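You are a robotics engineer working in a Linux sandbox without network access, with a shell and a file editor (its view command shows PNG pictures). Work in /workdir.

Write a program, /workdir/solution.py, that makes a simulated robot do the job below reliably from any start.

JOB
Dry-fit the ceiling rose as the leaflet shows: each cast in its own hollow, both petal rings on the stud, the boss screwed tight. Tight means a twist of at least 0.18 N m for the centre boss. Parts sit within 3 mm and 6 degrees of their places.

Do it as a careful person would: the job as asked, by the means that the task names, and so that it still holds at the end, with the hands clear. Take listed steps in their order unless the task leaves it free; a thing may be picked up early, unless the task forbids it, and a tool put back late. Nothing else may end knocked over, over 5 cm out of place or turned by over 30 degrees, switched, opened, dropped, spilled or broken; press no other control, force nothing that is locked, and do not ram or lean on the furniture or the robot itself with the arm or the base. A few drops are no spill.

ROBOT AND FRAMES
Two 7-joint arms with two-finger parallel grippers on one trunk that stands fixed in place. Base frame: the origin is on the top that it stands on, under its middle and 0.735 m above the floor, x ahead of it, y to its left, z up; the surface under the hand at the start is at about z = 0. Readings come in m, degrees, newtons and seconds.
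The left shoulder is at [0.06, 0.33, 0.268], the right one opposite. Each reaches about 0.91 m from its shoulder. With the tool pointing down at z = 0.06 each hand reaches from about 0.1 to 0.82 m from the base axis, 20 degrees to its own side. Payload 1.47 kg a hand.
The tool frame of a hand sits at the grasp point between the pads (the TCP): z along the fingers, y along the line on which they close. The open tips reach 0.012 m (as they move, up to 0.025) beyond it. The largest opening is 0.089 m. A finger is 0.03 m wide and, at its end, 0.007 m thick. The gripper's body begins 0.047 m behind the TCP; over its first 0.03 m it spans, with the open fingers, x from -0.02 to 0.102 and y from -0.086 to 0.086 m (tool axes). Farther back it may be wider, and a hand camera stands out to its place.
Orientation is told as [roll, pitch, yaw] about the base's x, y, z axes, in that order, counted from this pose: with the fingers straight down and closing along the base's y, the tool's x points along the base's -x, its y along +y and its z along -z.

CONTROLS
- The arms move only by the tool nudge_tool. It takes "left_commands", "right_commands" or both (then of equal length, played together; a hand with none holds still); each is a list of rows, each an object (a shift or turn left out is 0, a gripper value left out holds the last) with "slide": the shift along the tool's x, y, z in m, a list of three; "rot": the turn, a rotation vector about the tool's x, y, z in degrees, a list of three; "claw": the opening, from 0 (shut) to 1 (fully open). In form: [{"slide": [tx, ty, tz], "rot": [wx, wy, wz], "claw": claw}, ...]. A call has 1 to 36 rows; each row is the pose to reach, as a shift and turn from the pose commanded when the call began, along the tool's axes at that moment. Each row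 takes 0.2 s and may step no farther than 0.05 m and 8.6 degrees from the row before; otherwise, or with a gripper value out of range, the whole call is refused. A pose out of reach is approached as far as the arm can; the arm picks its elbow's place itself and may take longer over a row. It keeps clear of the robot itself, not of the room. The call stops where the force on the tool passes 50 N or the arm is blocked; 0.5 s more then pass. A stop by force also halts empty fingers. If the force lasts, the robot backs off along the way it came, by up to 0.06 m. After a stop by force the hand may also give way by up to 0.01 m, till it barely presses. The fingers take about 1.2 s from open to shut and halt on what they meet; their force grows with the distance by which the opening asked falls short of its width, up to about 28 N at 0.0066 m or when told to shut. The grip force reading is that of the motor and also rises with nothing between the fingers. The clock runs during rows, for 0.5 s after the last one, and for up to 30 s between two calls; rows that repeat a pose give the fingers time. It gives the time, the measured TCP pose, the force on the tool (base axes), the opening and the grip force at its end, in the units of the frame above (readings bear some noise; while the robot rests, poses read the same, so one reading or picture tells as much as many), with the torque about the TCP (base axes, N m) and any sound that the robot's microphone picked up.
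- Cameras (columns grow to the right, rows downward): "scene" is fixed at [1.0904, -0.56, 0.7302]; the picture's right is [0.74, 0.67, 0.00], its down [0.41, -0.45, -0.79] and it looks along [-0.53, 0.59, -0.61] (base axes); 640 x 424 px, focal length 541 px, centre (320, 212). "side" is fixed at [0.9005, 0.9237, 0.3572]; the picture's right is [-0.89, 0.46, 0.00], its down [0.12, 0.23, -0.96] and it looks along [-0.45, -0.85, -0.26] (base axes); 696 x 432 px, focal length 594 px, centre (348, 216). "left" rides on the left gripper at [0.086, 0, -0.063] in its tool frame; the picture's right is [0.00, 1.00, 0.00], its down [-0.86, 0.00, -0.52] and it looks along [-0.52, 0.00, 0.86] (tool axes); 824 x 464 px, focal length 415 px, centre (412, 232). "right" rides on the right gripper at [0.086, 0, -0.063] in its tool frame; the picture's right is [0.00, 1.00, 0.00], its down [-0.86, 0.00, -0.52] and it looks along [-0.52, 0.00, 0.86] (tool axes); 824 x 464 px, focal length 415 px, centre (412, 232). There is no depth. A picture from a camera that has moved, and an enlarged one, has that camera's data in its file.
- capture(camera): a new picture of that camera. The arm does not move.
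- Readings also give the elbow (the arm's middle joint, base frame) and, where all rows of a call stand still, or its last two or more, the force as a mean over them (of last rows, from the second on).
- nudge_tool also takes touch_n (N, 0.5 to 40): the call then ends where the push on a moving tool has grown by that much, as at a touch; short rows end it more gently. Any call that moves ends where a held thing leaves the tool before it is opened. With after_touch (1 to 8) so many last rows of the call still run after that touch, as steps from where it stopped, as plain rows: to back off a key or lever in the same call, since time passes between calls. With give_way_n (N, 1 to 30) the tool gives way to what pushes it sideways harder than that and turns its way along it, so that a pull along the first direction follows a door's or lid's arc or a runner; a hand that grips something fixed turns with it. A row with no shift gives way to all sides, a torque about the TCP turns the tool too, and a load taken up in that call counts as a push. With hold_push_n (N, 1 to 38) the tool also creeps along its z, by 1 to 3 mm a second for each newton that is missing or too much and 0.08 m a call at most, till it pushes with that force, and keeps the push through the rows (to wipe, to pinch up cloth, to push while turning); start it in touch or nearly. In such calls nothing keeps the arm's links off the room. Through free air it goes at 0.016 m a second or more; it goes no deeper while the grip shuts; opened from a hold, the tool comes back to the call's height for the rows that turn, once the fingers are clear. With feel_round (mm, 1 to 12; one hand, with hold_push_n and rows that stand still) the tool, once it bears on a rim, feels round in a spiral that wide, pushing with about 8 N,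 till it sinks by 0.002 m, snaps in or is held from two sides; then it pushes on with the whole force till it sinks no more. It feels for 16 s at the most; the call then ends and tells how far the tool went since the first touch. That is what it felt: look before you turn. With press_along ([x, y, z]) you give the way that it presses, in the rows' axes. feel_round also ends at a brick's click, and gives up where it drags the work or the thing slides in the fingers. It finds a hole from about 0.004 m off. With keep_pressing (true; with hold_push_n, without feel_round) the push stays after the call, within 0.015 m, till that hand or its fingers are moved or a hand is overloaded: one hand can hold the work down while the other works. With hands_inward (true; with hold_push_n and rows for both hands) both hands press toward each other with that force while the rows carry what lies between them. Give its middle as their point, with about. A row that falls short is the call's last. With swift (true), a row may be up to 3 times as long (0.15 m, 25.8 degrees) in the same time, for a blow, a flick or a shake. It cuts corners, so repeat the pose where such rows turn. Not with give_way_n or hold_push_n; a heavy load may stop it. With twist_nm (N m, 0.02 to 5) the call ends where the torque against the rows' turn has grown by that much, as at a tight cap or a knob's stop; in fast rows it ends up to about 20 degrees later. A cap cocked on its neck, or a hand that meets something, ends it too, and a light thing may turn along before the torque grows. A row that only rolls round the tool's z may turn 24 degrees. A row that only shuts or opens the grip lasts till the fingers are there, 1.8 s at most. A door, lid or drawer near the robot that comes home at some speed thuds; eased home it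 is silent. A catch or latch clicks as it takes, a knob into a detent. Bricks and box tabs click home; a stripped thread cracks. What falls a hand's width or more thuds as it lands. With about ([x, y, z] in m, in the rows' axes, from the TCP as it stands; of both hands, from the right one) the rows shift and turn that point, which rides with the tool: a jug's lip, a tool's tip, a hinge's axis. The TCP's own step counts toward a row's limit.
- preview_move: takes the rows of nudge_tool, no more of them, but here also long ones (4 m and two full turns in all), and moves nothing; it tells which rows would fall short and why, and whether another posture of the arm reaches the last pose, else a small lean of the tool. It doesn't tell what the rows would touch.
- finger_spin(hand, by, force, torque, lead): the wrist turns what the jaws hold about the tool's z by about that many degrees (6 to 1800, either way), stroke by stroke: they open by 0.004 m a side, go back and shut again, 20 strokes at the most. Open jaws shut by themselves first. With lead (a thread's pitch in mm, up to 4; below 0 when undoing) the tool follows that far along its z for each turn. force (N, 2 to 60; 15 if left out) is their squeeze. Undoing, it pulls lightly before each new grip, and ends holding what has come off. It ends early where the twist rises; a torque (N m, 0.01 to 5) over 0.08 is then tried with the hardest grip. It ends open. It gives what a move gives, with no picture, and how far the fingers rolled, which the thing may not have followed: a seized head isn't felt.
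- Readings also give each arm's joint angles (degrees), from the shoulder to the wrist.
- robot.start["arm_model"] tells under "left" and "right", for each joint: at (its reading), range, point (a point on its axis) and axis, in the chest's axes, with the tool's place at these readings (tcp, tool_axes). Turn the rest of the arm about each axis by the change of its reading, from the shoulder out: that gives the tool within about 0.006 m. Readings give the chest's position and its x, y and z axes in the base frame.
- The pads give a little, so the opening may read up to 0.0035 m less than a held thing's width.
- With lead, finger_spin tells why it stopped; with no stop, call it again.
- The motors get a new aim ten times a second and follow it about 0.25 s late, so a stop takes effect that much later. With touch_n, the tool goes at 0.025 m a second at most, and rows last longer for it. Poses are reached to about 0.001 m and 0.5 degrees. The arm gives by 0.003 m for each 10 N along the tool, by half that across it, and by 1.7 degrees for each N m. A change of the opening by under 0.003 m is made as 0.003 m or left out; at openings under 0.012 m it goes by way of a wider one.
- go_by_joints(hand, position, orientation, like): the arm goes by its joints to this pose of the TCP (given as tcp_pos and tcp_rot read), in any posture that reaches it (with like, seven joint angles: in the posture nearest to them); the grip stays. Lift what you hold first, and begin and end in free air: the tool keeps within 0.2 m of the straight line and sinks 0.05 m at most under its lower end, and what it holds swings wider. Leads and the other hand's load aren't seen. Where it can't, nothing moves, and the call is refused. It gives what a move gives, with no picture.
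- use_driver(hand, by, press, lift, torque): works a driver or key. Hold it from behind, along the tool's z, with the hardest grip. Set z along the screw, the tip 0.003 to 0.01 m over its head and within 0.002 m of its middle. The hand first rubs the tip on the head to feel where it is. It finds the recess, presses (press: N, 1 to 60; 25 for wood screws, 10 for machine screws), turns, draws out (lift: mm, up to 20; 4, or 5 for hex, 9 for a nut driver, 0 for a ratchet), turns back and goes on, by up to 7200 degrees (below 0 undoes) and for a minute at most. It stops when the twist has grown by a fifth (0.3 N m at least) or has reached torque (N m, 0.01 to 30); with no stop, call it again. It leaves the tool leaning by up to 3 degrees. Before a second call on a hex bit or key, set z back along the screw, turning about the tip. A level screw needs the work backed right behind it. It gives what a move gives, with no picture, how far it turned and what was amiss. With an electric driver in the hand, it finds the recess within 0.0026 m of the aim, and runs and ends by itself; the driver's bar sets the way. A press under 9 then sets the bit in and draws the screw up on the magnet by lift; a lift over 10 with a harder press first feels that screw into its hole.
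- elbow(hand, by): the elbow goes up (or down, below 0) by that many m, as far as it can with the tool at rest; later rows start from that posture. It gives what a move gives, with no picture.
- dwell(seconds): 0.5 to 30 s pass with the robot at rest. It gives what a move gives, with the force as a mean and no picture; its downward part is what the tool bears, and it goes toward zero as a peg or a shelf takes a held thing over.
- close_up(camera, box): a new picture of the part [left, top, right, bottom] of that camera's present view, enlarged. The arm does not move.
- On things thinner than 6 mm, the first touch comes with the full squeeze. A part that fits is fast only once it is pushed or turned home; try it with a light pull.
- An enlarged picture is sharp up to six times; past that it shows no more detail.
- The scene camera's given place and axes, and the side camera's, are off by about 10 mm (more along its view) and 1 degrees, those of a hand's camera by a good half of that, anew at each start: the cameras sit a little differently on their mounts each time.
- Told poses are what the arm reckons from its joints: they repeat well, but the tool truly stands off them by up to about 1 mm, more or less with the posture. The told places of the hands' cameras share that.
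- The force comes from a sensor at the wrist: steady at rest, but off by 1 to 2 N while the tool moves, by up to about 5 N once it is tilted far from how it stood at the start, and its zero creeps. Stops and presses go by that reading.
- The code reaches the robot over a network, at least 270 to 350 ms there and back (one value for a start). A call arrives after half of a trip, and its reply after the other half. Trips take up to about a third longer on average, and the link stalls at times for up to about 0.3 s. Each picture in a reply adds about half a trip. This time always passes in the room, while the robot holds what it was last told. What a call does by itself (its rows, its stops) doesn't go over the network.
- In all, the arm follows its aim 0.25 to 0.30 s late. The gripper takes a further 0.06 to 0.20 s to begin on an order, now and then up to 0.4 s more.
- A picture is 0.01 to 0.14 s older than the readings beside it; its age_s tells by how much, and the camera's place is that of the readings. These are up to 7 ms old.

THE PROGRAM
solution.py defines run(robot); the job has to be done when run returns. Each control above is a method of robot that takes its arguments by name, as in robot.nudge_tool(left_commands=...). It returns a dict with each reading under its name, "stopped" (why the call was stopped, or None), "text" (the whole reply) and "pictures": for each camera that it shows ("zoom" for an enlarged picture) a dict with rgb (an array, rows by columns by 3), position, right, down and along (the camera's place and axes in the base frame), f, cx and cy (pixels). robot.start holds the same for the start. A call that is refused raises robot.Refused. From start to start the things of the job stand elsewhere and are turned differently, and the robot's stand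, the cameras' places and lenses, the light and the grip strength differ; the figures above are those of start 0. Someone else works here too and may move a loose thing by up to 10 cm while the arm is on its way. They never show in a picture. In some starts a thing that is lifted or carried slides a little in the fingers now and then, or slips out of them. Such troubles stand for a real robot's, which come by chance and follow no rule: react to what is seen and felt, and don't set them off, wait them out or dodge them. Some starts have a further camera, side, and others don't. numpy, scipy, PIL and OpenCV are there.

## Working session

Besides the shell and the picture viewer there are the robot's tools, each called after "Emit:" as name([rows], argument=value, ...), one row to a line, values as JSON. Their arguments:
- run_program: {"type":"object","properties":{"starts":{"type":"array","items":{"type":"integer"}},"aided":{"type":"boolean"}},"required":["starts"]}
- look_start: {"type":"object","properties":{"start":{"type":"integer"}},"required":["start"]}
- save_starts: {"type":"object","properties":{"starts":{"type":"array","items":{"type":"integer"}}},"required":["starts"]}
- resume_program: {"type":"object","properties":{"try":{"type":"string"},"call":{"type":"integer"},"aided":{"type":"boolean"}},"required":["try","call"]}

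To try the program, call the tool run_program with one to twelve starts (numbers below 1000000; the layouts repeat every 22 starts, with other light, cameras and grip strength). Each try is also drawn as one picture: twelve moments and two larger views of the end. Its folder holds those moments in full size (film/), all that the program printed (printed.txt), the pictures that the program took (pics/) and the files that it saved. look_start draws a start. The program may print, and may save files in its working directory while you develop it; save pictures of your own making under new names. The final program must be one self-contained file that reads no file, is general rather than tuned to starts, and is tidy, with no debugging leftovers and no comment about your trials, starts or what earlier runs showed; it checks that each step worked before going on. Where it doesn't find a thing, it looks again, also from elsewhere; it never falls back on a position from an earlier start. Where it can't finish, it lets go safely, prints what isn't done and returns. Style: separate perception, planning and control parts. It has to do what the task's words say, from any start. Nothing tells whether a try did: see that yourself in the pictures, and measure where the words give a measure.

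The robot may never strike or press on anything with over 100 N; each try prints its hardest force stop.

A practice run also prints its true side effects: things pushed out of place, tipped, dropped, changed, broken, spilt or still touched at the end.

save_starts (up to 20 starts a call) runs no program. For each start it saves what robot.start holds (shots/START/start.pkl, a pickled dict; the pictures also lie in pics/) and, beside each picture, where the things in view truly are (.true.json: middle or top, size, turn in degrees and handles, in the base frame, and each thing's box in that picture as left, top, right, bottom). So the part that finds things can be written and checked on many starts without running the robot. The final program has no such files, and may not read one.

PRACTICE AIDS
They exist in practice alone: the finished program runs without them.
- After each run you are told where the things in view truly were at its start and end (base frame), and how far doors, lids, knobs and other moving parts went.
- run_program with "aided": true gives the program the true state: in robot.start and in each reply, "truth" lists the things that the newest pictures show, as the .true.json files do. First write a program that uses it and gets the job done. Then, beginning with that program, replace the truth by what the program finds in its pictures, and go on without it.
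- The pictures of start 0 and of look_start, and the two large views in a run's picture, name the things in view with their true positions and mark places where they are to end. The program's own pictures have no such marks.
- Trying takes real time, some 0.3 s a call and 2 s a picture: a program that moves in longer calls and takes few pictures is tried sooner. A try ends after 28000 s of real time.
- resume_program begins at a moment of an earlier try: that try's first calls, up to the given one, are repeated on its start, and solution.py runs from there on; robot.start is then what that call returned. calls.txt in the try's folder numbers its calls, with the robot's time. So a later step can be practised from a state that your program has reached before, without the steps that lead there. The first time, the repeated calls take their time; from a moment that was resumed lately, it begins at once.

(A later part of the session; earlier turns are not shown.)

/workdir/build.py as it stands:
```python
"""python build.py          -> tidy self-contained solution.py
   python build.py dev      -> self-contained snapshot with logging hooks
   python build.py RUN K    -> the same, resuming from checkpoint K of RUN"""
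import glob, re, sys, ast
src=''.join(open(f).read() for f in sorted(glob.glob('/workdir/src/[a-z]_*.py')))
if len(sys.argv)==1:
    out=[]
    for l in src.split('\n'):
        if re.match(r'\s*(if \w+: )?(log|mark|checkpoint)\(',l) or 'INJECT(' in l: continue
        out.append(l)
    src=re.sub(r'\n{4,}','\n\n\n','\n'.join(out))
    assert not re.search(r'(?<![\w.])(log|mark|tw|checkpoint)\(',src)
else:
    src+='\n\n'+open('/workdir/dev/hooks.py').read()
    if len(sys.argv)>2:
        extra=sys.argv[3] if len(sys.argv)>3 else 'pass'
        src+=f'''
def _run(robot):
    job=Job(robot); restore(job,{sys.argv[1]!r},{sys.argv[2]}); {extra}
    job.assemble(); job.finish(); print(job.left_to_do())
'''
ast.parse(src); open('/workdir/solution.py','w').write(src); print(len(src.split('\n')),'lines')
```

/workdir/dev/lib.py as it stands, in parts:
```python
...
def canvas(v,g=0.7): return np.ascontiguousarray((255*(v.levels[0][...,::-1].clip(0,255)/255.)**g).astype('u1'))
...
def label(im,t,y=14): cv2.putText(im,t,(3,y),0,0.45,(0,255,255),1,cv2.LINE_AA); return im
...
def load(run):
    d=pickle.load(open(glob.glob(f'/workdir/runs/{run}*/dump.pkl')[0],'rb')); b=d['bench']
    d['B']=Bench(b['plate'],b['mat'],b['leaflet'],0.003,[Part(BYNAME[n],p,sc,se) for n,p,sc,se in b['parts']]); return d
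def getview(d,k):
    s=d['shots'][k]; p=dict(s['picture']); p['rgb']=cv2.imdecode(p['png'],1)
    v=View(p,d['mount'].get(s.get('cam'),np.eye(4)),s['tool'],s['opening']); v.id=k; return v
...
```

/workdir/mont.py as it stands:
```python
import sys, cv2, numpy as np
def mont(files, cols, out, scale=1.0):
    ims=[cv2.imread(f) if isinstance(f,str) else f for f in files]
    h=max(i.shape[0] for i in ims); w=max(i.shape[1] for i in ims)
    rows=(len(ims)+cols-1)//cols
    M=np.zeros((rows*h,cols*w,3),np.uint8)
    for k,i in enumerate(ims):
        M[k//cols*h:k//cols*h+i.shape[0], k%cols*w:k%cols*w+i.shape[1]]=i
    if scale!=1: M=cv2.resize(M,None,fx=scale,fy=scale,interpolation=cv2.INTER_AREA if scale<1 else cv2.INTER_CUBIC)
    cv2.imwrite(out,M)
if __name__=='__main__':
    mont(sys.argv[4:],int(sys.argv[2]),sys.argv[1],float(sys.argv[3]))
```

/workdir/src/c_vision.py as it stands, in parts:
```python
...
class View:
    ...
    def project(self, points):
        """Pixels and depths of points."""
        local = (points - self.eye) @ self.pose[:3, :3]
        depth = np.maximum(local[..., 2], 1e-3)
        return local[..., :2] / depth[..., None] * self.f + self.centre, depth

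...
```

```bash
cd /workdir && cat src/h_grasps.py src/j_control.py
```

```text
# ======================================================================================
# Planning: how to hold a part, and where to take it
# ======================================================================================

APPROACH = 0.07       # the hand comes in, and leaves, so far along its fingers
LIFT = 0.035          # a part is raised so far, and hovers so far over where it goes
RELEASE_SPARE = 8 * MM


def backed(tools, distance):
    return tools @ make_pose(-distance * EZ)


def tool_tilt(tools):
    return angle_between(tools[..., :3, 2], -EZ)


def entry_depth(shape):
    """How far a part goes down from where it enters its hollow, or meets the stud, to its seat."""
    return STUD_HEIGHT - SEATS[shape][0, 2, 3] if on_stud(shape) else HOLLOW_DEPTH


def hover_height(shape):
    return max(LIFT, entry_depth(shape) + 15 * MM)


@dataclass
class Grips:
    """Ways to hold a part: the tool's poses in the part's frame, the widths there, and their costs."""
    poses: np.ndarray
    widths: np.ndarray
    costs: np.ndarray

    def __getitem__(self, k):
        return Grips(self.poses[k], self.widths[k], self.costs[k])


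@functools.cache
def all_grips(shape):
    """The pads lie on the part's walls along a grip line. The hand may be pitched about that line, set
    aside along the pads, and take more or less of the wall than the part's seat just leaves free."""
    free = shape.wall - 2 * MM - (0.2 * (shape.wall - 6 * MM) if on_stud(shape) else HOLLOW_DEPTH)
    lines = shape.grip_lines or [(np.zeros(3), way, 2 * shape.high[0]) for way in range(0, 180, 15)]
    pitches = [0, *np.outer([10, 20, *range(30, 180, 15)], [1, -1]).ravel()]
    wall = np.arange(0.25 * MM, shape.wall, 0.5 * MM) - shape.wall + free / 2
    rows = []
    for pitch, aside, more in itertools.product(pitches, np.array([0, 11, -11]) * MM, np.array([0, -1, -2, 3.5]) * MM):
        pitched = turn(EY, pitch) @ TOOL_DOWN
        on_pad = (np.abs(aside + wall * pitched[2, 0]) < 15 * MM) & (wall * pitched[2, 2] < free / 2 + more)
        if on_pad.sum() * 0.5 * MM < 4 * MM or (abs(pitch) > 40 and more < 0):
            continue
        for (point, way, width), flip in itertools.product(lines, (-90, 90)):
            rotation = turn(EZ, way + flip) @ pitched
            place = point + (shape.wall - free / 2) * EZ + rotation @ (-aside, 0, free / 2 + more - fingertip(width))
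            cost = 40 * abs(aside) + max(50 * more, -200 * more) + 12 * abs(point[1]) + (width > 3 * shape.high[1])
            rows.append((make_pose(place, rotation), width, cost))
    grips = Grips(*map(np.array, zip(*rows)))
    return grips[box_gap(grips.poses, HAND_BOXES, shape.shell, 0.01) >= 0.01]


def lowest_of_hand(tools, widths):
    corners = np.array([[box_corners(*box) for box in hand_boxes(width)] for width in np.unique(widths)])
    own = corners.reshape(len(corners), -1, 3)[np.unique(widths, return_inverse=True)[1]]
    return apply(tools, own)[..., 2].min(-1)


def hand_costs(bench, tools, widths, spare, parts, least=1.4 * MM):
    """The cost of coming close to things on the way in and as the fingers move; infinite at a touch."""
    costs = np.zeros(len(tools))
    for width, (back, gape) in itertools.product(
            np.unique(widths), [(0, 0), (0, spare), (0.015, spare), (0.04, spare), (APPROACH, spare)]):
        k = np.flatnonzero((widths == width) & np.isfinite(costs))
        if len(k):
            ground, things = hand_gaps(bench, backed(tools[k], back), min(width + gape, FULL_OPENING), parts, 8 * MM)
            touch = np.minimum(ground, things) < least
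            costs[k] = np.where(touch, np.inf, np.maximum(costs[k], (8 * MM - things) / (4 * MM)))
    return costs


def arm_costs(reach, tools, costs, rise):
    """Add the cost of the arm's posture. Also give its joints when backed off, and when raised."""
    costs, (drawn_back, raised) = np.array(costs), np.zeros((2, len(tools), 7))
    k = np.flatnonzero(np.isfinite(costs))
    joints, found = reach.postures(tools[k])
    costs[k], k, joints = np.where(found, costs[k], np.inf), k[found], joints[found]
    if len(k):
        for store, poses in ((drawn_back, backed(tools[k], APPROACH)), (raised, shifted(tools[k], rise * EZ))):
            store[k], solved = solve_joints(reach.hand, poses, near=joints)
            costs[k[~solved | (reach.arm_room(store[k]) < -MM)]] = np.inf
        cramped = (12 - np.minimum(joints - JOINT_LOW, JOINT_HIGH - joints).min(1)).clip(0) / 10
        costs[k] += np.abs(joints[:, 2]) / 80 + cramped + (20 - np.abs(joints[:, 5])).clip(0) / 10
    return costs, drawn_back, raised


def gripped_pose(part, skew):
    """With a skew the fingers come down level but askew, and turn the part into the grip as they close."""
    return levelled(part.pose, part.pose[2, 3]) @ flat_pose(0, 0, 0, skew) if skew else part.pose


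@dataclass
class Pick:
    """A grip, the opening to come in with and the posture to come in from."""
    hand: str
    grip: np.ndarray
    width: float
    opening: float
    joints: np.ndarray
    skew: float = 0

    def tool(self, part):
        return gripped_pose(part, self.skew) @ self.grip


@dataclass
class Drop:
    """Where a part is let go, in which seat if any, and the posture that holds it above there."""
    pose: np.ndarray
    seat: int
    joints: np.ndarray


class Transfers:
    """Plans how an arm takes a part to a seat, or else to a better place on the mat."""

    def __init__(self, bench, reaches, failed=()):
        """Failed are the tool's poses in grips that have not worked."""
        self.bench, self.reaches, self.failed = bench, reaches, failed

    def picks(self, reach, part, grips, skew=0):
        """The grips by which the arm can take the part, cheapest first, and the picks for them."""
        tools, others = gripped_pose(part, skew) @ grips.poses, self.bench.others(part)
        usable = (tool_tilt(tools) < 62) & (np.abs(grips.poses[:, 1, 3] * skew) < 0.6)
        grips, tools = grips[usable], tools[usable]
        spares = np.full(len(tools), (16 + abs(skew)) * MM)
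        costs = hand_costs(self.bench, tools, grips.widths, (16 + abs(skew)) * MM, others)
        if skew:
            costs += hand_costs(self.bench, tools, grips.widths + spares, 0, [part], 3 * MM)
        tight = np.flatnonzero((costs > 0.7) & (skew == 0))
        narrow = hand_costs(self.bench, tools[tight], grips.widths[tight], 8 * MM, others) + 0.7
        spares[tight[narrow < costs[tight]]], costs[tight] = 8 * MM, np.minimum(narrow, costs[tight])
        costs += grips.costs + tool_tilt(tools) / 30
        for failed in self.failed:
            costs += 2 * close_poses(tools, failed, 0.02, 12)
        costs, joints, _ = arm_costs(reach, tools, costs, LIFT)
        costs += travel(reach.joints, joints) / 400
        costs -= close_poses(backed(tools, APPROACH), tool_pose(reach.hand, reach.joints), 0.01, 7)
        openings = np.minimum(grips.widths + spares, FULL_OPENING)
        order = np.argsort(costs)[:np.isfinite(costs).sum()]
        return (replace(grips, costs=costs)[order],
                [Pick(reach.hand, grips.poses[k], grips.widths[k], openings[k], joints[k], skew) for k in order])

    def seatings(self, reach, shape, grips, others, start_joints, least=1.4 * MM):
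        """The cheapest way to a free seat, as cost, number of the grip and drop."""
        box = np.array([[shape.low, shape.high]])
        loose = [apply(other.pose, other.shape.shell) for other in others if other.seat is None]
        turns = flat_pose(0, 0, 0, np.linspace(0, 360, shape.likenesses, endpoint=False))
        goals = [(seat, self.bench.seat_pose(shape, seat) @ turned) for seat in self.bench.free_seats(shape) for turned in turns]
        seats, poses = map(np.array, zip(*goals))
        blocked = box_gap(poses, box, np.vstack([np.zeros((0, 3)), *loose]), MM) < 0
        k, goal = (index.ravel() for index in np.indices((len(grips.costs), len(goals))))
        tools = poses[goal] @ grips.poses[k]
        near = [other for other in others if self.bench.over_plate(other.middle, 0.15)]
        costs = hand_costs(self.bench, tools, grips.widths[k], RELEASE_SPARE, near, least) + np.where(blocked[goal], np.inf, 0)
        costs, _, joints = arm_costs(reach, tools, costs + grips.costs[k] + tool_tilt(tools) / 15, hover_height(shape))
        costs += travel(start_joints[k], joints) / 200
        best = costs.argmin()
        return costs[best], k[best], Drop(poses[goal[best]], seats[goal[best]], joints[best])

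    def to_seat(self, part):
        """The best pick and drop that seat the part at one go, or None."""
        grips = all_grips(part.shape)
        pitch = tool_tilt(grips.poses)
        floor = lowest_of_hand(grips.poses, grips.widths)
        plain = (pitch < 1) & (np.abs(floor - floor[0]) < 0.1 * MM)
        pitched = (pitch > 1) & (pitch < (21 if on_stud(part.shape) else 31))
        best = (np.inf, None)
        for tier in (plain, pitched & (floor > floor[0] - 0.55 * MM)):
            for reach in self.reaches if best[0] > 2 and tier.any() else ():
                options, picks = self.picks(reach, part, grips[tier])
                if picks:
                    starts = np.array([pick.joints for pick in picks])
                    cost, k, drop = self.seatings(reach, part.shape, options[:60], self.bench.others(part), starts)
                    if cost < best[0]:
                        best = cost, (picks[k], drop)
        return best[1]

    def free_places(self, shape, others):
        """Level poses on the mat with room round them."""
        x, y = (np.linspace(-half, half, int(half / 0.02)) for half in MAT_SIZE / 2 - 0.035)
        poses = self.bench.mat @ flat_pose(*map(np.ravel, np.meshgrid(x, y, 0, np.arange(0, 360, 30))))
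        corners = apply(poses, box_corners(shape.low, shape.high)[::2])
        poses = poses[self.bench.over_mat(corners, -0.015).all(1)]
        rim = apply(self.bench.plate, PLATE_RIM.points)
        points = np.vstack([rim - 0.01 * EZ, clutter(self.bench, others)])
        gaps = box_gap(poses, np.array([[shape.low, shape.high]]), points, 0.025)
        return poses[(gaps >= 0.025) & ~self.bench.over_plate(poses[:, :3, 3])]

    def rests(self, reach, part, grips, others):
        """Ways to set the part down, cheap ones first, as the grip's number, the drop and the part at rest.
        Let go with a slight lean it settles on its bottom; failing that, a fallen part is laid on its side."""
        shape, options = part.shape, []
        for lean in [0, 15, -15, 30, -30] + [90, -90] * bool(tilt_of(part.pose) > 60):
            rotations = Rotation.from_rotvec(grips.poses[:, :3, 1] * np.radians(lean)).as_matrix()
            tools = make_pose(rotation=rotations) @ grips.poses
            heights = np.maximum(-shape.lowest(rotations), 2 * MM - lowest_of_hand(tools, grips.widths))
            sideways = abs(lean) == 90
            fall = heights + (shape.lowest(rotations) if sideways else rotations[:, 2] @ shape.middle - shape.middle[2])
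            on_end = (np.abs(rotations[:, 2, 0]) > 0.9) & (not shape.is_round)
            costs = grips.costs + fall / (3 * MM) + tool_tilt(tools) / 30 + 20 * sideways
            options += [(costs[k], k, make_pose(heights[k] * EZ, rotations[k]), sideways)
                        for k in np.flatnonzero((fall < 12 * MM) & (tool_tilt(tools) < 62) & ~on_end)]
        places = self.free_places(shape, others)
        detour = np.linalg.norm(places[:, None, :3, 3] - [self.bench.plate[:3, 3], part.middle], axis=-1) @ [4, 2]
        options.sort(key=lambda option: option[0])
        for _, k, attitude, sideways in options[:8] + [option for option in options[8:] if option[3]][:4]:
            tools = places @ attitude @ grips.poses[k]
            costs = hand_costs(self.bench, tools, np.full(len(tools), grips.widths[k]), RELEASE_SPARE, others)
            costs, _, joints = arm_costs(reach, tools, costs + detour, LIFT)
            costs += np.linalg.norm(rotation_vector(places[:, :3, :3] @ attitude[:3, :3] @ part.pose[:3, :3].T), axis=1) / 6
            for _ in range(4):
                n = costs.argmin()
                if np.isfinite(costs[n]):
                    drop = Drop(places[n] @ attitude, None, joints[n])
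                    yield k, drop, Part(shape, drop.pose if sideways else places[n])
                    costs[close_poses(places, places[n], 0.1, 70)] = np.inf

    def to_mat(self, part):
        """A pick and a drop that bring the part to where it can be seated from, or a step nearer to that."""
        others = self.bench.others(part)
        for skew in [0] + [20, -20, 35, -35, 50, -50] * (part.shape is BORDER):
            options = [(reach, *self.picks(reach, part, all_grips(part.shape), skew)) for reach in self.reaches]
            for reach, grips, picks in sorted(options, key=lambda option: option[1].costs.min(initial=np.inf)):
                for k, drop, at_rest in self.rests(reach, part, grips, others) if picks else ():
                    afterwards = Transfers(replace(self.bench, parts=[*others, at_rest]), self.reaches)
                    if tilt_of(at_rest.pose) > 45 or afterwards.to_seat(at_rest):
                        return picks[k], drop
        return None


def screwing_pose(boss, yaw):
    """The tool's pose with the fingers round the boss, straight above the stud."""
    return make_pose(boss[:3, 3] + all_grips(BOSS).poses[0, 2, 3] * EZ, turn(EZ, yaw) @ TOOL_DOWN)


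def screwing_posture(reach, boss):
    """The posture over the boss to screw it from, and the room that the elbow has to swing meanwhile."""
    tool, swivels = screwing_pose(boss, 0)[None], range(-40, 41, 10)
    postures, solved = map(np.concatenate, zip(*(solve_joints(reach.hand, tool, swivel) for swivel in swivels)))
    postures[:, 6] = 0
    free = solved & (postures[:, 0] > reach.turning_range[0]) & (postures[:, 0] < reach.turning_range[1])
    middle = postures[len(postures) // 2]
    over = solve_joints(reach.hand, backed(tool_pose(reach.hand, middle), APPROACH)[None], near=middle)[0][0]
    return over, np.mean(free & (reach.arm_room(postures) >= 0))


# ======================================================================================
# Control
# ======================================================================================

class Hitch(Exception):
    """A step did not work as planned, and maybe a place needs another look."""

    def __init__(self, what, place=None):
        super().__init__(what)
        self.place = place


class Hands:
    """The robot's controls, in terms of poses, with its latest readings."""

    def __init__(self, robot):
        self.robot, self.readings = robot, robot.start
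        self.mount_error = {hand: np.eye(4) for hand in HANDS}
        self.aims = {hand: self.tool(hand) for hand in HANDS}

    def joints(self, hand):
        return np.array(self.readings[f"{hand}_joint angles"], float)

    def tool(self, hand):
        turned = Rotation.from_euler("xyz", self.readings[f"{hand}_tcp_rot"], degrees=True)
        return make_pose(self.readings[f"{hand}_tcp_pos"], turned.as_matrix() @ TOOL_DOWN)

    def aim(self, hand):
        """The pose last commanded, from which rows count. The tool stands a little off it at random."""
        tool = self.tool(hand)
        return self.aims[hand] if close_poses(self.aims[hand], tool, 2.5 * MM, 1.5) else tool

    def opening(self, hand):
        return self.readings[f"{hand}_opening"]

    def call(self, control, **arguments):
        """Use a control; tell why it stopped early, if it did."""
        try:
            self.readings = getattr(self.robot, control)(**arguments)
        except self.robot.Refused as refusal:
            raise Hitch(f"{control} was refused: {refusal}") from None
        return self.readings["stopped"]

    def look(self, camera):
        picture = self.robot.capture(camera=camera)["pictures"][camera]
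        if camera not in HANDS:
            return View(picture)
        return View(picture, self.mount_error[camera], self.tool(camera), self.opening(camera))

    def go(self, hand, joints):
        self.aims[hand] = tool = tool_pose(hand, joints)
        orientation = Rotation.from_matrix(tool[:3, :3] @ TOOL_DOWN).as_euler("xyz", degrees=True)
        return self.call("go_by_joints", hand=hand, position=tool[:3, 3].tolist(),
                         orientation=orientation.tolist(), like=joints.tolist())

    def nudge(self, hand, rows, **options):
        return self.call("nudge_tool", **{f"{hand}_commands": rows}, **options)

    def move(self, hand, goals, step=0.02, **options):
        """Go straight from pose to pose, in rows no longer than a step."""
        start, path = self.aim(hand), np.zeros((1, 6))
        for goal in goals:
            relative = inverse(start) @ goal
            target = np.r_[relative[:3, 3], np.degrees(rotation_vector(relative[:3, :3]))]
            count = int(np.max(np.linalg.norm((target - path[-1]).reshape(2, 3), axis=1) / (step, 6))) + 1
            path = np.vstack([path, np.linspace(path[-1], target, count + 1)[1:]])
        stop = self.nudge(hand, [{"slide": row[:3].tolist(), "rot": row[3:].tolist()} for row in path[1:]], **options)
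        passed = np.linspace(path[:-1], path[1:], 40).reshape(-1, 6) if stop else path[-1:]
        poses = start @ make_pose(passed[:, :3], Rotation.from_rotvec(passed[:, 3:], degrees=True).as_matrix())
        self.aims[hand] = poses[np.linalg.norm(poses[:, :3, 3] - self.tool(hand)[:3, 3], axis=1).argmin()]
        return stop

    def shift(self, hand, shift, step=0.02, **options):
        return self.move(hand, [shifted(self.aim(hand), shift)], step, **options)

    def rub_round(self, hand, radius):
        """Press lightly on the load and lead it once round a small circle, so that it drops into an opening."""
        start = self.aim(hand)
        slides = at_height(arc(radius, np.arange(0, 361, 30)), 0) @ start[:3, :3]
        rows = [{"slide": slide.tolist()} for slide in slides] + [{}] * 3
        stop = self.nudge(hand, rows, hold_push_n=4, press_along=(-start[2, :3]).tolist())
        self.aims[hand] = shifted(start, (self.tool(hand)[2, 3] - start[2, 3] - 1.2 * MM) * EZ)
        return stop

    def wind_back(self, hand, degrees):
        """Roll the empty hand till its wrist stands so far short of the middle of its range."""
        roll = -degrees - SIDE[hand] * self.joints(hand)[6]
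        self.aims[hand] = self.aim(hand) @ flat_pose(0, 0, 0, roll)
        self.nudge(hand, [{"rot": [0, 0, float(angle)]} for angle in np.linspace(0, roll, 2 + int(abs(roll) / 24))[1:]])

    def spin(self, hand, degrees, torque):
        """Screw in what is between the fingers; tell how far, and why it stopped early if it did."""
        stop = self.call("finger_spin", hand=hand, by=degrees, torque=torque, lead=THREAD_PITCH / MM)
        return self.readings["fingers rolled"], stop

    def set_opening(self, hand, opening):
        for _ in range(3):
            if abs(self.opening(hand) - opening) > 3 * MM:
                self.nudge(hand, [{"claw": min(opening / FULL_OPENING, 1)}])

    def shut(self, hand):
        self.nudge(hand, [{"claw": 0}] * 2)

    def holds(self, hand, width):
        return -6 * MM < self.opening(hand) - width < 3 * MM
```

```bash
cd /workdir && cat src/k_job.py
```

```text
# ======================================================================================
# The job
# ======================================================================================

TIGHT = 0.26  # N m, with a margin over the 0.18 that the boss needs
STROKE = 150
STUD_SEARCH = at_height(np.vstack([(0, 0), circle(1.6 * MM, 6), circle(3.1 * MM, 11)]), 0)


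@dataclass
class Load:
    """A part in a hand, with its pose in the tool's frame."""
    hand: str
    part: Part
    width: float


class Job:
    def __init__(self, robot):
        self.hands = Hands(robot)
        self.bench = None
        self.active = None
        self.load = None
        self.failed_grips = []
        self.tight = False

    def reach(self, hand):
        """What the arm can do once the other one, if it is at work, has made way."""
        other = other_hand(hand)
        other_joints = self.hands.joints(other)
        if self.active == other:
            other_joints = Reach(self.bench, other, other_joints, self.hands.joints(hand)).parked()
        return Reach(self.bench, hand, self.hands.joints(hand), other_joints)

    def go(self, hand, goal):
        """Bring an arm to a posture through free air."""
        if self.active == other_hand(hand):
            self.go(self.active, self.reach(self.active).parked())
        self.active, barred = hand, []
        for _ in range(4):
            path = Router(self.reach(hand), self.hands.opening(hand), self.load and self.load.part).route(goal, barred)
            if path is None:
                break
            for joints in path:
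                start = self.hands.joints(hand)
                try:
                    stop = self.hands.go(hand, joints)
                except Hitch:
                    barred.append((start, joints))
                    break
                self.check_load()
                if stop:
                    raise Hitch(f"the {hand} arm was stopped: {stop}")
            else:
                return
        raise Hitch(f"the {hand} arm found no way")

    def look_from(self, hand, postures):
        """A view from the first of these postures that the arm gets to, or None."""
        for joints in postures[:3]:
            try:
                self.go(hand, joints)
                return self.hands.look(hand)
            except Hitch:
                continue
        return None

    def calibrate(self, hand):
        """Learn the hand camera's true mount, and the plate's place, from views of the plate."""
        tried, sights = [], []
        while len(sights) < 4 and len(tried) < 8:
            view = self.look_from(hand, plate_views(self.reach(hand), tried))
            if view is None:
                break
            tried.append(view)
            fit = find_plate(view, self.bench.plate, 0.06)
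            if fit is not None:
                sights.append((view, fit))
        if len(sights) < 3:
            return []
        self.hands.mount_error[hand], self.bench.plate = calibrate_camera(sights)
        for view in tried:
            view.pose = view.told @ self.hands.mount_error[hand]
        return tried

    def get_bearings(self):
        """Find the fixtures and calibrate both hands' cameras; return the views taken for it."""
        scene = View(self.hands.readings["pictures"]["scene"])
        self.bench = bench = first_impression(scene)
        rough_plate = bench.plate
        first = min(HANDS, key=lambda hand: np.linalg.norm(self.hands.tool(hand)[:2, 3] - bench.plate[:2, 3]))
        views = self.calibrate(first)
        correction = bench.plate @ inverse(rough_plate)
        scene.pose, bench.leaflet = correction @ scene.pose, correction @ bench.leaflet
        bench.mat, bench.doubt = find_mat(views, bench.plate), 0.02
        facing = self.look_from(first, leaflet_views(self.reach(first)))
        bench.leaflet = find_leaflet([*views, facing or scene], bench.mat)
        bench.doubt = 0.003
        return views + self.calibrate(other_hand(first))

    def survey(self, border, views=()):
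        """Look over the mat and a border round it, and list the loose parts anew."""
        bench, views = self.bench, list(views)
        reaches = [self.reach(self.active), self.reach(other_hand(self.active))]
        for hand, joints in plan_survey(reaches, survey_points(bench, border), [view.pose for view in views]):
            views += filter(None, [self.look_from(hand, [joints])])
        bench.mat = find_mat(views, bench.plate)
        bench.parts = bench.seated()
        notice_parts(bench, views)

    def look_round(self, place):
        """Look at a place from two sides, and list the loose parts there anew."""
        views = []
        for hand in (self.active, other_hand(self.active)):
            while len(views) < 2 and (view := self.look_from(hand, spot_views(self.reach(hand), place, views))):
                views.append(view)
        self.bench.parts = [part for part in self.bench.parts
                            if part.seat is not None or np.linalg.norm(part.middle - place) > 0.03]
        notice_parts(self.bench, views)

    def choose(self, shape, view):
        """A part of this kind, and how to pick it and where to take it; first of all one in the view."""
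        bench = self.bench
        parts = sorted(bench.loose(shape), key=lambda part: (
            part.sighting is not view, not bench.over_plate(part.middle), -part.score * odds_of(part.pose) ** 3))
        parts = parts[:len(bench.free_seats(shape))]
        transfers = Transfers(bench, [self.reach(hand) for hand in HANDS], self.failed_grips)
        for planner, part in itertools.product((transfers.to_seat, transfers.to_mat), parts):
            if plan := planner(part):
                return part, *plan
        raise Hitch(f"no way to take a {shape.name}")

    def line_up(self, shape):
        """Bring a hand over a part, till the plan from a close look at it begins where the hand is."""
        hands, bench, view = self.hands, self.bench, None
        for _ in range(8):
            if not bench.loose(shape):
                self.survey(0.06)
            part, pick, drop = self.choose(shape, view)
            log('PLAN', shape.name, part.middle, 'tilt %.0f sc %.2f' % (tilt_of(part.pose), part.score), pick.hand, 'tilts %.0f %.0f' % (tool_tilt(pick.tool(part)), tool_tilt(drop.pose @ pick.grip)), 'seat', drop.seat, 'open %.3f' % pick.opening)
            hands.set_opening(pick.hand, pick.opening)
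            if part.sighting is view and close_poses(backed(pick.tool(part), APPROACH), hands.tool(pick.hand), 0.012, 9):
                return part, pick, drop
            self.go(pick.hand, pick.joints)
            view = hands.look(pick.hand)
            seen = refit(bench, part, [view])
            log('SEEN', seen.middle - part.middle, 'tilt %.1f sc %.2f' % (tilt_of(seen.pose), seen.score)); mark(view, seen)
            bench.parts = bench.others(part) + [seen] * bool(seen.score > 0.5)
            notice_parts(bench, [view])
            if not any(other.sighting is view for other in bench.loose(shape)):
                self.look_round(part.middle)
        raise Hitch(f"the {shape.name} is not where it is looked for")

    def pick_up(self, part, pick):
        """Take the part and raise it."""
        hands, hand, tool = self.hands, pick.hand, pick.tool(part)
        self.failed_grips.append(tool)
        start = backed(tool, APPROACH)
        stop = hands.move(hand, [start, tool], touch_n=5)
        expected = Part(part.shape, inverse(hands.tool(hand)) @ part.pose)
        seen = None if stop else sight_held(expected, hands.look(hand), (2, 2, 0.3, 1, 1, 4))
        if seen: log('BETWEEN', tw(expected.pose, seen.pose), 'sc %.2f' % seen.score, 'arrival', hands.tool(hand)[:3, 3] - tool[:3, 3]); mark(None, Part(part.shape, hands.tool(hand) @ seen.pose))
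        if stop or seen.score < 0.45 or np.linalg.norm(seen.middle - expected.middle) > 3.5 * MM:
            hands.move(hand, [start])
            raise Hitch(f"the {part.shape.name} was not between the fingers", part.middle)
        hands.shut(hand)
        if not hands.holds(hand, pick.width):
            hands.set_opening(hand, pick.opening)
            hands.move(hand, [start])
            raise Hitch(f"the fingers missed the {part.shape.name}", part.middle)
        self.bench.parts.remove(part)
        self.failed_grips.pop()
        # The closing fingers centre the part and square it.
        offset = apply(inverse(hands.tool(hand)), part.middle[None]) - apply(inverse(pick.grip), part.shape.middle[None])
        self.load = Load(hand, Part(part.shape, shifted(inverse(pick.grip), offset[0] * (1, 0, 1))), pick.width)
        hands.shift(hand, LIFT * EZ)

    def check_load(self):
        load = self.load
        if load and not self.hands.holds(load.hand, load.width):
            self.load = None
            raise Hitch(f"the {load.part.shape.name} slipped out of the fingers", self.hands.tool(load.hand)[:3, 3])

    def let_go(self):
        load, self.load = self.load, None
        self.hands.set_opening(load.hand, load.width + RELEASE_SPARE)
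        self.hands.move(load.hand, [backed(self.hands.aim(load.hand), APPROACH)])

    def put_on_mat(self, drop):
        hands, hand, held = self.hands, self.load.hand, self.load.part
        self.go(hand, drop.joints)
        goal = drop.pose @ inverse(held.pose)
        hands.move(hand, [shifted(goal, 12 * MM * EZ)], touch_n=4) or hands.move(hand, [goal], MM, touch_n=4)
        self.let_go()
        self.look_round(apply(drop.pose, held.shape.middle[None])[0])

    def aim(self, drop):
        """The tool's pose that seats its load, from a look at both load and plate."""
        hands, load, bench = self.hands, self.load, self.bench
        view = hands.look(load.hand)
        held = sight_held(load.part, view)
        plate = sight_plate(bench, view, [Part(held.shape, view.tool @ held.pose)])
        log('HOVER plate', None if plate is None else tw(bench.plate, plate), 'held', tw(load.part.pose, held.pose), '%.2f' % held.score); mark(view, Part(held.shape, view.tool @ held.pose), plate)
        if plate is None:
            raise Hitch("the plate is not where it was")
        if held.score < 0.5:
            raise Hitch(f"the {held.shape.name} has slid in the fingers")
        goal = plate @ inverse(bench.plate) @ drop.pose @ inverse(held.pose)
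        drop.pose = levelled(plate, PLATE_TOP) @ inverse(bench.plate) @ drop.pose
        bench.move_plate(plate)
        return goal

    def lower_into_seat(self, drop):
        """Bring the load down into its hollow or onto the stud, if need be by feel."""
        hands, hand, shape = self.hands, self.load.hand, self.load.part.shape
        self.go(hand, drop.joints)
        goal, entry = self.aim(drop), entry_depth(shape)
        goal = INJECT(goal)

        def short():
            self.check_load()
            return hands.tool(hand)[2, 3] - goal[2, 3]

        for offset in STUD_SEARCH if on_stud(shape) else STUD_SEARCH[:1]:
            raised = shifted(hands.aim(hand), max(0, entry + 3 * MM - short()) * EZ)
            hands.move(hand, [raised, shifted(goal, offset + (entry + 3 * MM) * EZ)])
            hands.move(hand, [shifted(goal, offset - 3 * MM * EZ)], max(MM, entry / 25), touch_n=7 if on_stud(shape) else 4)
            log('DOWN short %.1f' % (short() * 1000), 'lateral', (hands.tool(hand)[:3, 3] - goal[:3, 3]) @ goal[:3, :2] * 1000)
            if short() < entry - 2.5 * MM:
                break
        for radius in (0.8 * MM, 1.5 * MM, 2.2 * MM):
            if short() > 2 * MM:
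                hands.rub_round(hand, radius)
                log('FELT short %.1f' % (short() * 1000), 'lateral', (hands.tool(hand)[:3, 3] - goal[:3, 3]) @ goal[:3, :2] * 1000)
        if short() > 3.5 * MM:
            raise Hitch(f"the {shape.name} would not go home")

    def put_in_seat(self, drop):
        hand, shape = self.load.hand, self.load.part.shape
        self.lower_into_seat(drop)
        self.let_go()
        part = Part(shape, drop.pose, seat=drop.seat)
        if sits_home(self.bench, part, [self.hands.look(hand)]):
            self.bench.parts.append(part)
        else:
            self.look_round(part.middle)

    def tighten(self):
        """Screw the boss down in strokes that keep the wrist near the middle of its range."""
        hands, bench = self.hands, self.bench
        boss = next(part for part in bench.seated() if part.shape is BOSS)
        postures = {hand: screwing_posture(self.reach(hand), boss.pose) for hand in (self.active, other_hand(self.active))}
        hand = max(postures, key=lambda hand: postures[hand][1])
        self.go(hand, postures[hand][0])
        hands.set_opening(hand, 2 * BOSS.high[0] + 16 * MM)
        plate = sight_plate(bench, hands.look(hand))
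        if plate is None:
            raise Hitch("the plate is not where it was")
        offset = (plate @ inverse(bench.plate) @ boss.pose)[:3, 3] - boss.pose[:3, 3]
        bench.move_plate(plate)

        def round_boss():
            return shifted(screwing_pose(boss.pose, yaw_of(hands.aim(hand)) + 180), offset[2] * EZ)

        stop = hands.move(hand, [backed(round_boss(), APPROACH), round_boss()], touch_n=5)
        lowest = bench.seat_pose(BOSS, 0)[2, 3] - THREAD_TURNS * THREAD_PITCH
        for _ in range(2 * THREAD_TURNS * 360 // STROKE):
            if stop:
                break
            hands.wind_back(hand, STROKE / 2)
            hands.move(hand, [round_boss()])
            degrees, stop = hands.spin(hand, STROKE, TIGHT)
            boss.pose[2, 3] = max(boss.pose[2, 3] - degrees / 360 * THREAD_PITCH, lowest)
            log('SPIN', degrees, stop)
        hands.move(hand, [backed(hands.aim(hand), APPROACH)])
        if not stop or "torque" not in stop:
            raise Hitch("the boss would not get tight")
        boss.pose[2, 3] = lowest
        if not sits_home(bench, boss, [hands.look(hand)]):
            raise Hitch("the boss is not down on the rings")
        self.tight = True

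    def transfer(self, shape):
        part, pick, drop = self.line_up(shape)
        self.pick_up(part, pick)
        if drop.seat is None:
            self.put_on_mat(drop)
        else:
            self.put_in_seat(drop)

    def put_aside(self):
        """Raise the load and set it down on a free place of the mat."""
        hands, hand, held = self.hands, self.load.hand, self.load.part
        hands.shift(hand, max(0, 0.075 - hands.tool(hand)[2, 3]) * EZ)
        grip = Grips(inverse(held.pose)[None], np.array([self.load.width]), np.zeros(1))
        part = Part(held.shape, hands.tool(hand) @ held.pose)
        for _, drop, _ in Transfers(self.bench, []).rests(self.reach(hand), part, grip, self.bench.parts):
            return self.put_on_mat(drop)
        raise Hitch(f"no place to put the {held.shape.name} down")

    def recover(self, hitch):
        self.check_load()
        if self.load:
            self.put_aside()
        elif hitch.place is not None:
            self.hands.set_opening(self.active, FULL_OPENING)
            self.look_round(hitch.place * (1, 1, 0) + 0.02 * EZ)

    def next_shape(self):
        return next((shape for shape in SEATS if self.bench.free_seats(shape)), None)

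    def left_to_do(self):
        missing = [f"{len(seats)} x {shape.name} not in place" for shape in SEATS if (seats := self.bench.free_seats(shape))]
        return missing + ["the boss is not tight"] * (not self.tight)

    def assemble(self):
        """Work through the steps, for as long as they get on."""
        hitch, most_seated, tries = None, 0, 0
        while self.left_to_do() and tries < 14:
            try:
                if hitch:
                    self.recover(hitch)
                hitch, shape = None, self.next_shape()
                checkpoint(self)
                self.transfer(shape) if shape else self.tighten()
            except Hitch as new_hitch:
                print(f"Hitch: {new_hitch}")
                log('HITCH', new_hitch)
                hitch = new_hitch
            seated = len(self.bench.seated())
            most_seated, tries = max(seated, most_seated), 0 if seated > most_seated else tries + 1

    def finish(self):
        """Let go of any load where it is borne, and take the hands clear."""
        with contextlib.suppress(Hitch):
            self.check_load()
            if self.load:
                self.put_aside()
        with contextlib.suppress(Hitch):
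            if self.load:
                self.hands.shift(self.load.hand, -self.hands.tool(self.load.hand)[2, 3] * EZ, touch_n=4)
                self.let_go()
            self.go(self.active, self.reach(self.active).parked())


def run(robot):
    job = Job(robot)
    job.survey(0.06, job.get_bearings())
    job.assemble()
    job.finish()
    print("Not done: " + "; ".join(job.left_to_do()) if job.left_to_do() else "Done: the rose is fitted and the boss is tight.")
```

```bash
cd /workdir && python build.py && grep -n "log(\|mark(" solution.py | head
```

```text
2104 lines
744:    white = np.log(tinted(view.levels[0], None) + 12)
823:    white = np.log(tinted(view.colours(view.project(pairs)[0]), None) + 12)
831:    white = np.log(tinted(view.colours(view.project(rings)[0]), None) + 12)
```

Emit:
run_program(starts=[18])

```text
start 18: the program ran to its end; ended at 773 s after 367 calls; force stops 0; side effects: none; picture: runs/028_start18/film.png
truly, at the start (base frame, m): broad leaf cast middle [0.609, 0.137, 0.019], turned -174.0 degrees; slim leaf cast middle [0.6, 0.302, 0.019], turned 177.0 degrees; flower cast middle [0.573, -0.481, 0.019], turned -145.0 degrees; beaded border cast middle [0.615, -0.334, 0.019], turned -178.0 degrees; broad leaf cast middle [0.6, 0.24, 0.019], turned 176.0 degrees; slim leaf cast middle [0.613, 0.374, 0.019], turned 133.0 degrees; flower cast middle [0.668, -0.364, 0.019], turned 1.0 degrees; beaded border cast middle [0.547, -0.335, 0.019], turned 179.0 degrees; broad leaf cast middle [0.49, 0.165, 0.019], turned 178.0 degrees; slim leaf cast middle [0.526, 0.3, 0.019], turned 168.0 degrees; flower cast middle [0.36, -0.45, 0.019], turned 40.0 degrees; beaded border cast middle [0.479, -0.335,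 0.019], turned -179.0 degrees; broad leaf cast middle [0.49, 0.24, 0.019], turned -175.0 degrees; slim leaf cast middle [0.443, 0.38, 0.019], turned 127.0 degrees; flower cast middle [0.687, -0.494, 0.016], turned 15.0 degrees; beaded border cast middle [0.329, -0.357, 0.019], turned -90.0 degrees
truly, at the end (base frame, m): broad leaf cast middle [0.567, -0.061, 0.031], turned 0.0 degrees; slim leaf cast middle [0.439, -0.112, 0.031], turned -135.0 degrees; flower cast middle [0.398, -0.153, 0.031], turned 165.0 degrees; beaded border cast middle [0.491, 0.066, 0.031], turned 90.0 degrees; broad leaf cast middle [0.414, -0.06, 0.031], turned -180.0 degrees; slim leaf cast middle [0.542, -0.111, 0.031], turned -45.0 degrees; flower cast middle [0.583, 0.032, 0.031], turned -14.0 degrees; beaded border cast middle [0.616, -0.061, 0.031], turned 0.0 degrees; broad leaf cast middle [0.49, -0.136, 0.031], turned -89.0 degrees; slim leaf cast middle [0.543, -0.008, 0.031], turned 46.0 degrees; flower cast middle [0.584, -0.153, 0.031], turned 135.0 degrees; beaded border cast middle [0.365, -0.06, 0.031], turned 180.0 degrees; broad leaf cast middle [0.49, 0.016, 0.031], turned 90.0 degrees; slim leaf cast middle [0.439, -0.008, 0.031], turned 135.0 degrees; flower cast middle [0.399, 0.033, 0.031], turned -167.0 degrees; beaded border cast middle [0.49, -0.185, 0.031], turned -89.0 degrees
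Done: the rose is fitted and the boss is tight.
```

```bash
cd /workdir && ls runs | tail -3 && ls runs/028_start18 && cat runs/028_start18/printed.txt
```

```text
026_start9
027_start6
028_start18
calls.txt
film
film.png
pics
printed.txt
solution.py
Done: the rose is fitted and the boss is tight.
```

View /workdir/runs/028_start18/film.png

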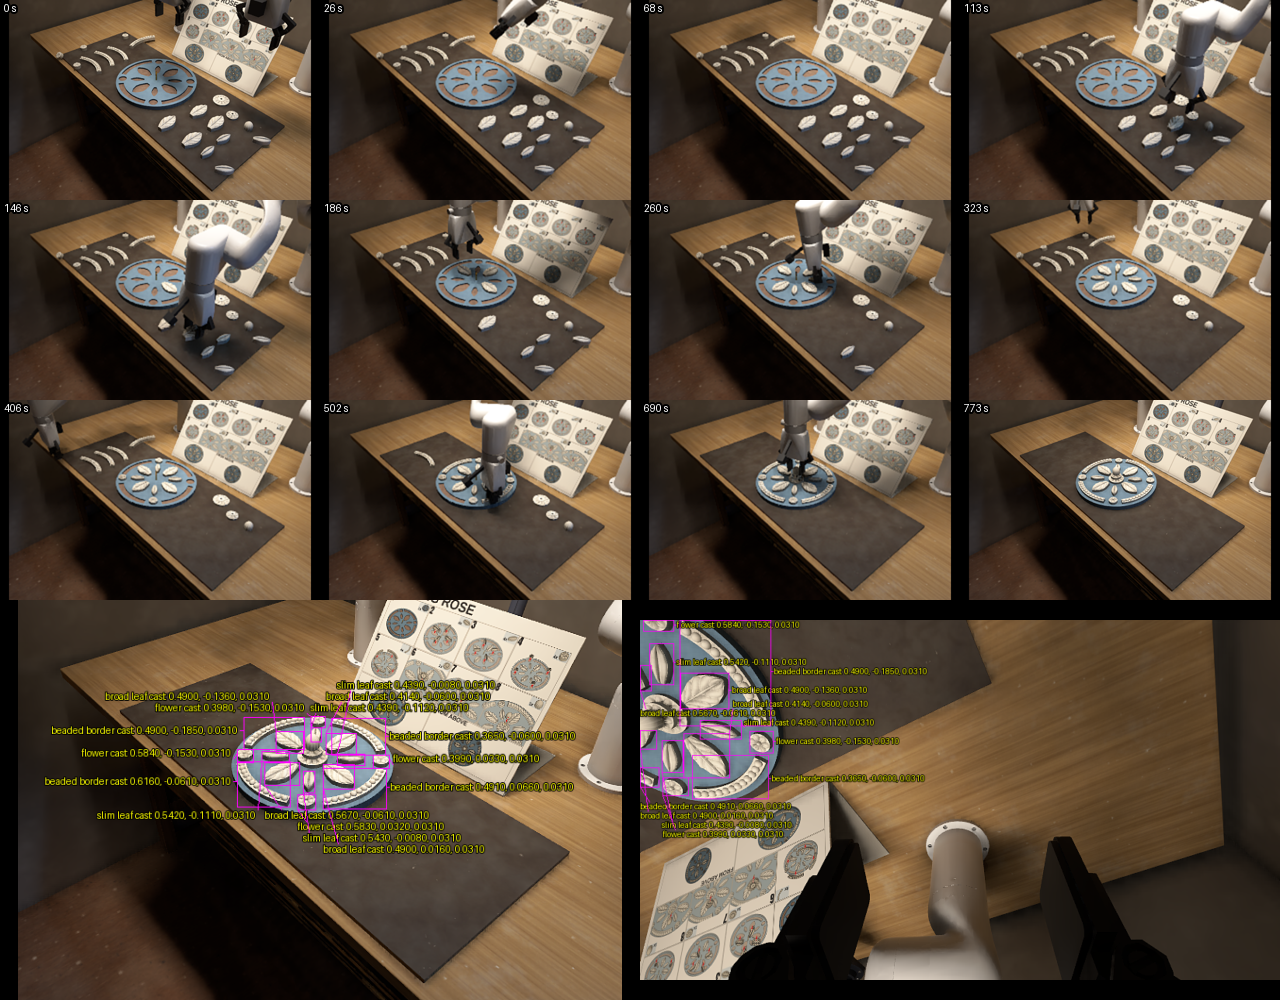

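```bash
cd /workdir && cp solution.py view/fallback_028.py && git --version 2>/dev/null; cat dev/t38.py; cat dev/plot.py
```

```text
exec(open('/workdir/dev/lib.py').read()); exec(open('/workdir/dev/plot.py').read())
d=loadp(6); B=d['B']; p=nearest(B,np.array([.925,-.417])); B.parts=[p]; p.pose=levelled(p.pose,MAT_TOP)
J=d['joints']; J['left']=Reach(B,'left',J['left'],J['right']).parked(); rc=Reach(B,'right',J['right'],J['left'])
print(apply(B.leaflet@LEAFLET_ON_FOOT,at_height(rectangle(LEAFLET_SIZE),0)), rc.turning_range)
for j2 in (66,70,74,78,82):
    row=[]
    for j1 in range(-24,12,4):
        j=np.array([[j1,j2,0,32,0,50,0.]]); c=arm_balls('right',j)[0]; g=leaflet_distance(B,c)-ARM_BALLS[:,3]; g[ARM_BALLS[:,4]==0]=1; k=g.argmin(); row.append('%4.0f(%d)'%(g[k]*1000,k))
    print(j2,*row)
print(ARM_BALLS[10:22])
# reach of lower corner
JOINT_LOW[3]=20
for pitch in (30,37,45,52,60):
    for r in np.arange(.9,.8,-.002):
        head=-9; R=turn(EZ,head)@turn(EY,-pitch)@TOOL_DOWN; low=np.r_[shoulder('right')[:2]+arc(r,head),MAT_TOP+2*MM]
        corner=R@np.array([0.015,0,fingertip(0)]); T=make_pose(low-corner,R)[None]; j,s=solve_joints('right',T)
        if s[0]: print(pitch,round(r,3),np.round(j[0]),rc.arm_room(j)); break
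def topview(B,extra=(),scale=900,x0=-0.1,x1=1.15,y0=-0.85,y1=0.75):
    im=np.full((int((x1-x0)*scale),int((y1-y0)*scale),3),255,np.uint8)
    P=lambda p:np.round(np.c_[(y1-p[:,1])*scale,(x1-p[:,0])*scale]).astype(np.int32)
    cv2.polylines(im,[P(apply(B.mat,at_height(rectangle(MAT_SIZE),0)))],1,(90,90,90))
    for q in P(apply(B.plate,PLATE.points)): cv2.circle(im,tuple(q),1,(255,150,0),-1)
    cv2.polylines(im,[P(apply(B.leaflet@LEAFLET_ON_FOOT,at_height(rectangle(LEAFLET_SIZE),0)))],1,(0,150,0))
    for p in B.parts:
        for q in P(apply(p.pose,p.shape.points)): cv2.circle(im,tuple(q),0,(0,0,0) if tilt_of(p.pose)<3 else (0,0,255),-1)
    for h in HANDS:
        for r in (0.72,0.8,0.875): cv2.circle(im,tuple(P(shoulder(h)[None])[0]),int(r*scale),(200,200,255))
        cv2.circle(im,tuple(P(shoulder(h)[None])[0]),5,(0,0,255),-1)
    for pts,col in extra:
        for q in P(pts): cv2.circle(im,tuple(q),1,col,-1)
    return im
```

```bash
cd /workdir && cat > dev/t39.py <<'E'
exec(open('/workdir/dev/lib.py').read())
d=load('027'); print([(k,s.get('cam')) for k,s in enumerate(d['shots'])])
ims=[]
for k in (10,14,16,18):
    v=getview(d,k); c=v.project(np.array([[0.1667,-0.3516,0.2628]]))[0][0]; print(k,c)
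    x,y=int(c[0]),int(c[1]); im=canvas(v); x=np.clip(x,130,im.shape[1]-130); y=np.clip(y,100,im.shape[0]-100)
    ims.append(label(cv2.resize(im[y-100:y+100,x-130:x+130],None,fx=2,fy=2,interpolation=cv2.INTER_CUBIC),str(k)))
cv2.imwrite('view/t39.png',np.vstack([np.hstack(ims[:2]),np.hstack(ims[2:])]))
E
python dev/t39.py
```

```text
[(0, None), (1, 'right'), (2, 'right'), (3, 'right'), (4, 'right'), (5, 'right'), (6, 'left'), (7, 'left'), (8, 'left'), (9, 'left'), (10, 'left'), (11, 'scene'), (12, 'left'), (13, 'scene'), (14, 'left'), (15, 'scene'), (16, 'left'), (17, 'scene'), (18, 'left'), (19, 'scene'), (20, 'left'), (21, 'scene')]
10 [403.6434 207.4161]
14 [403.6537 207.1792]
16 [403.6509 207.0974]
18 [403.6525 207.135 ]
```

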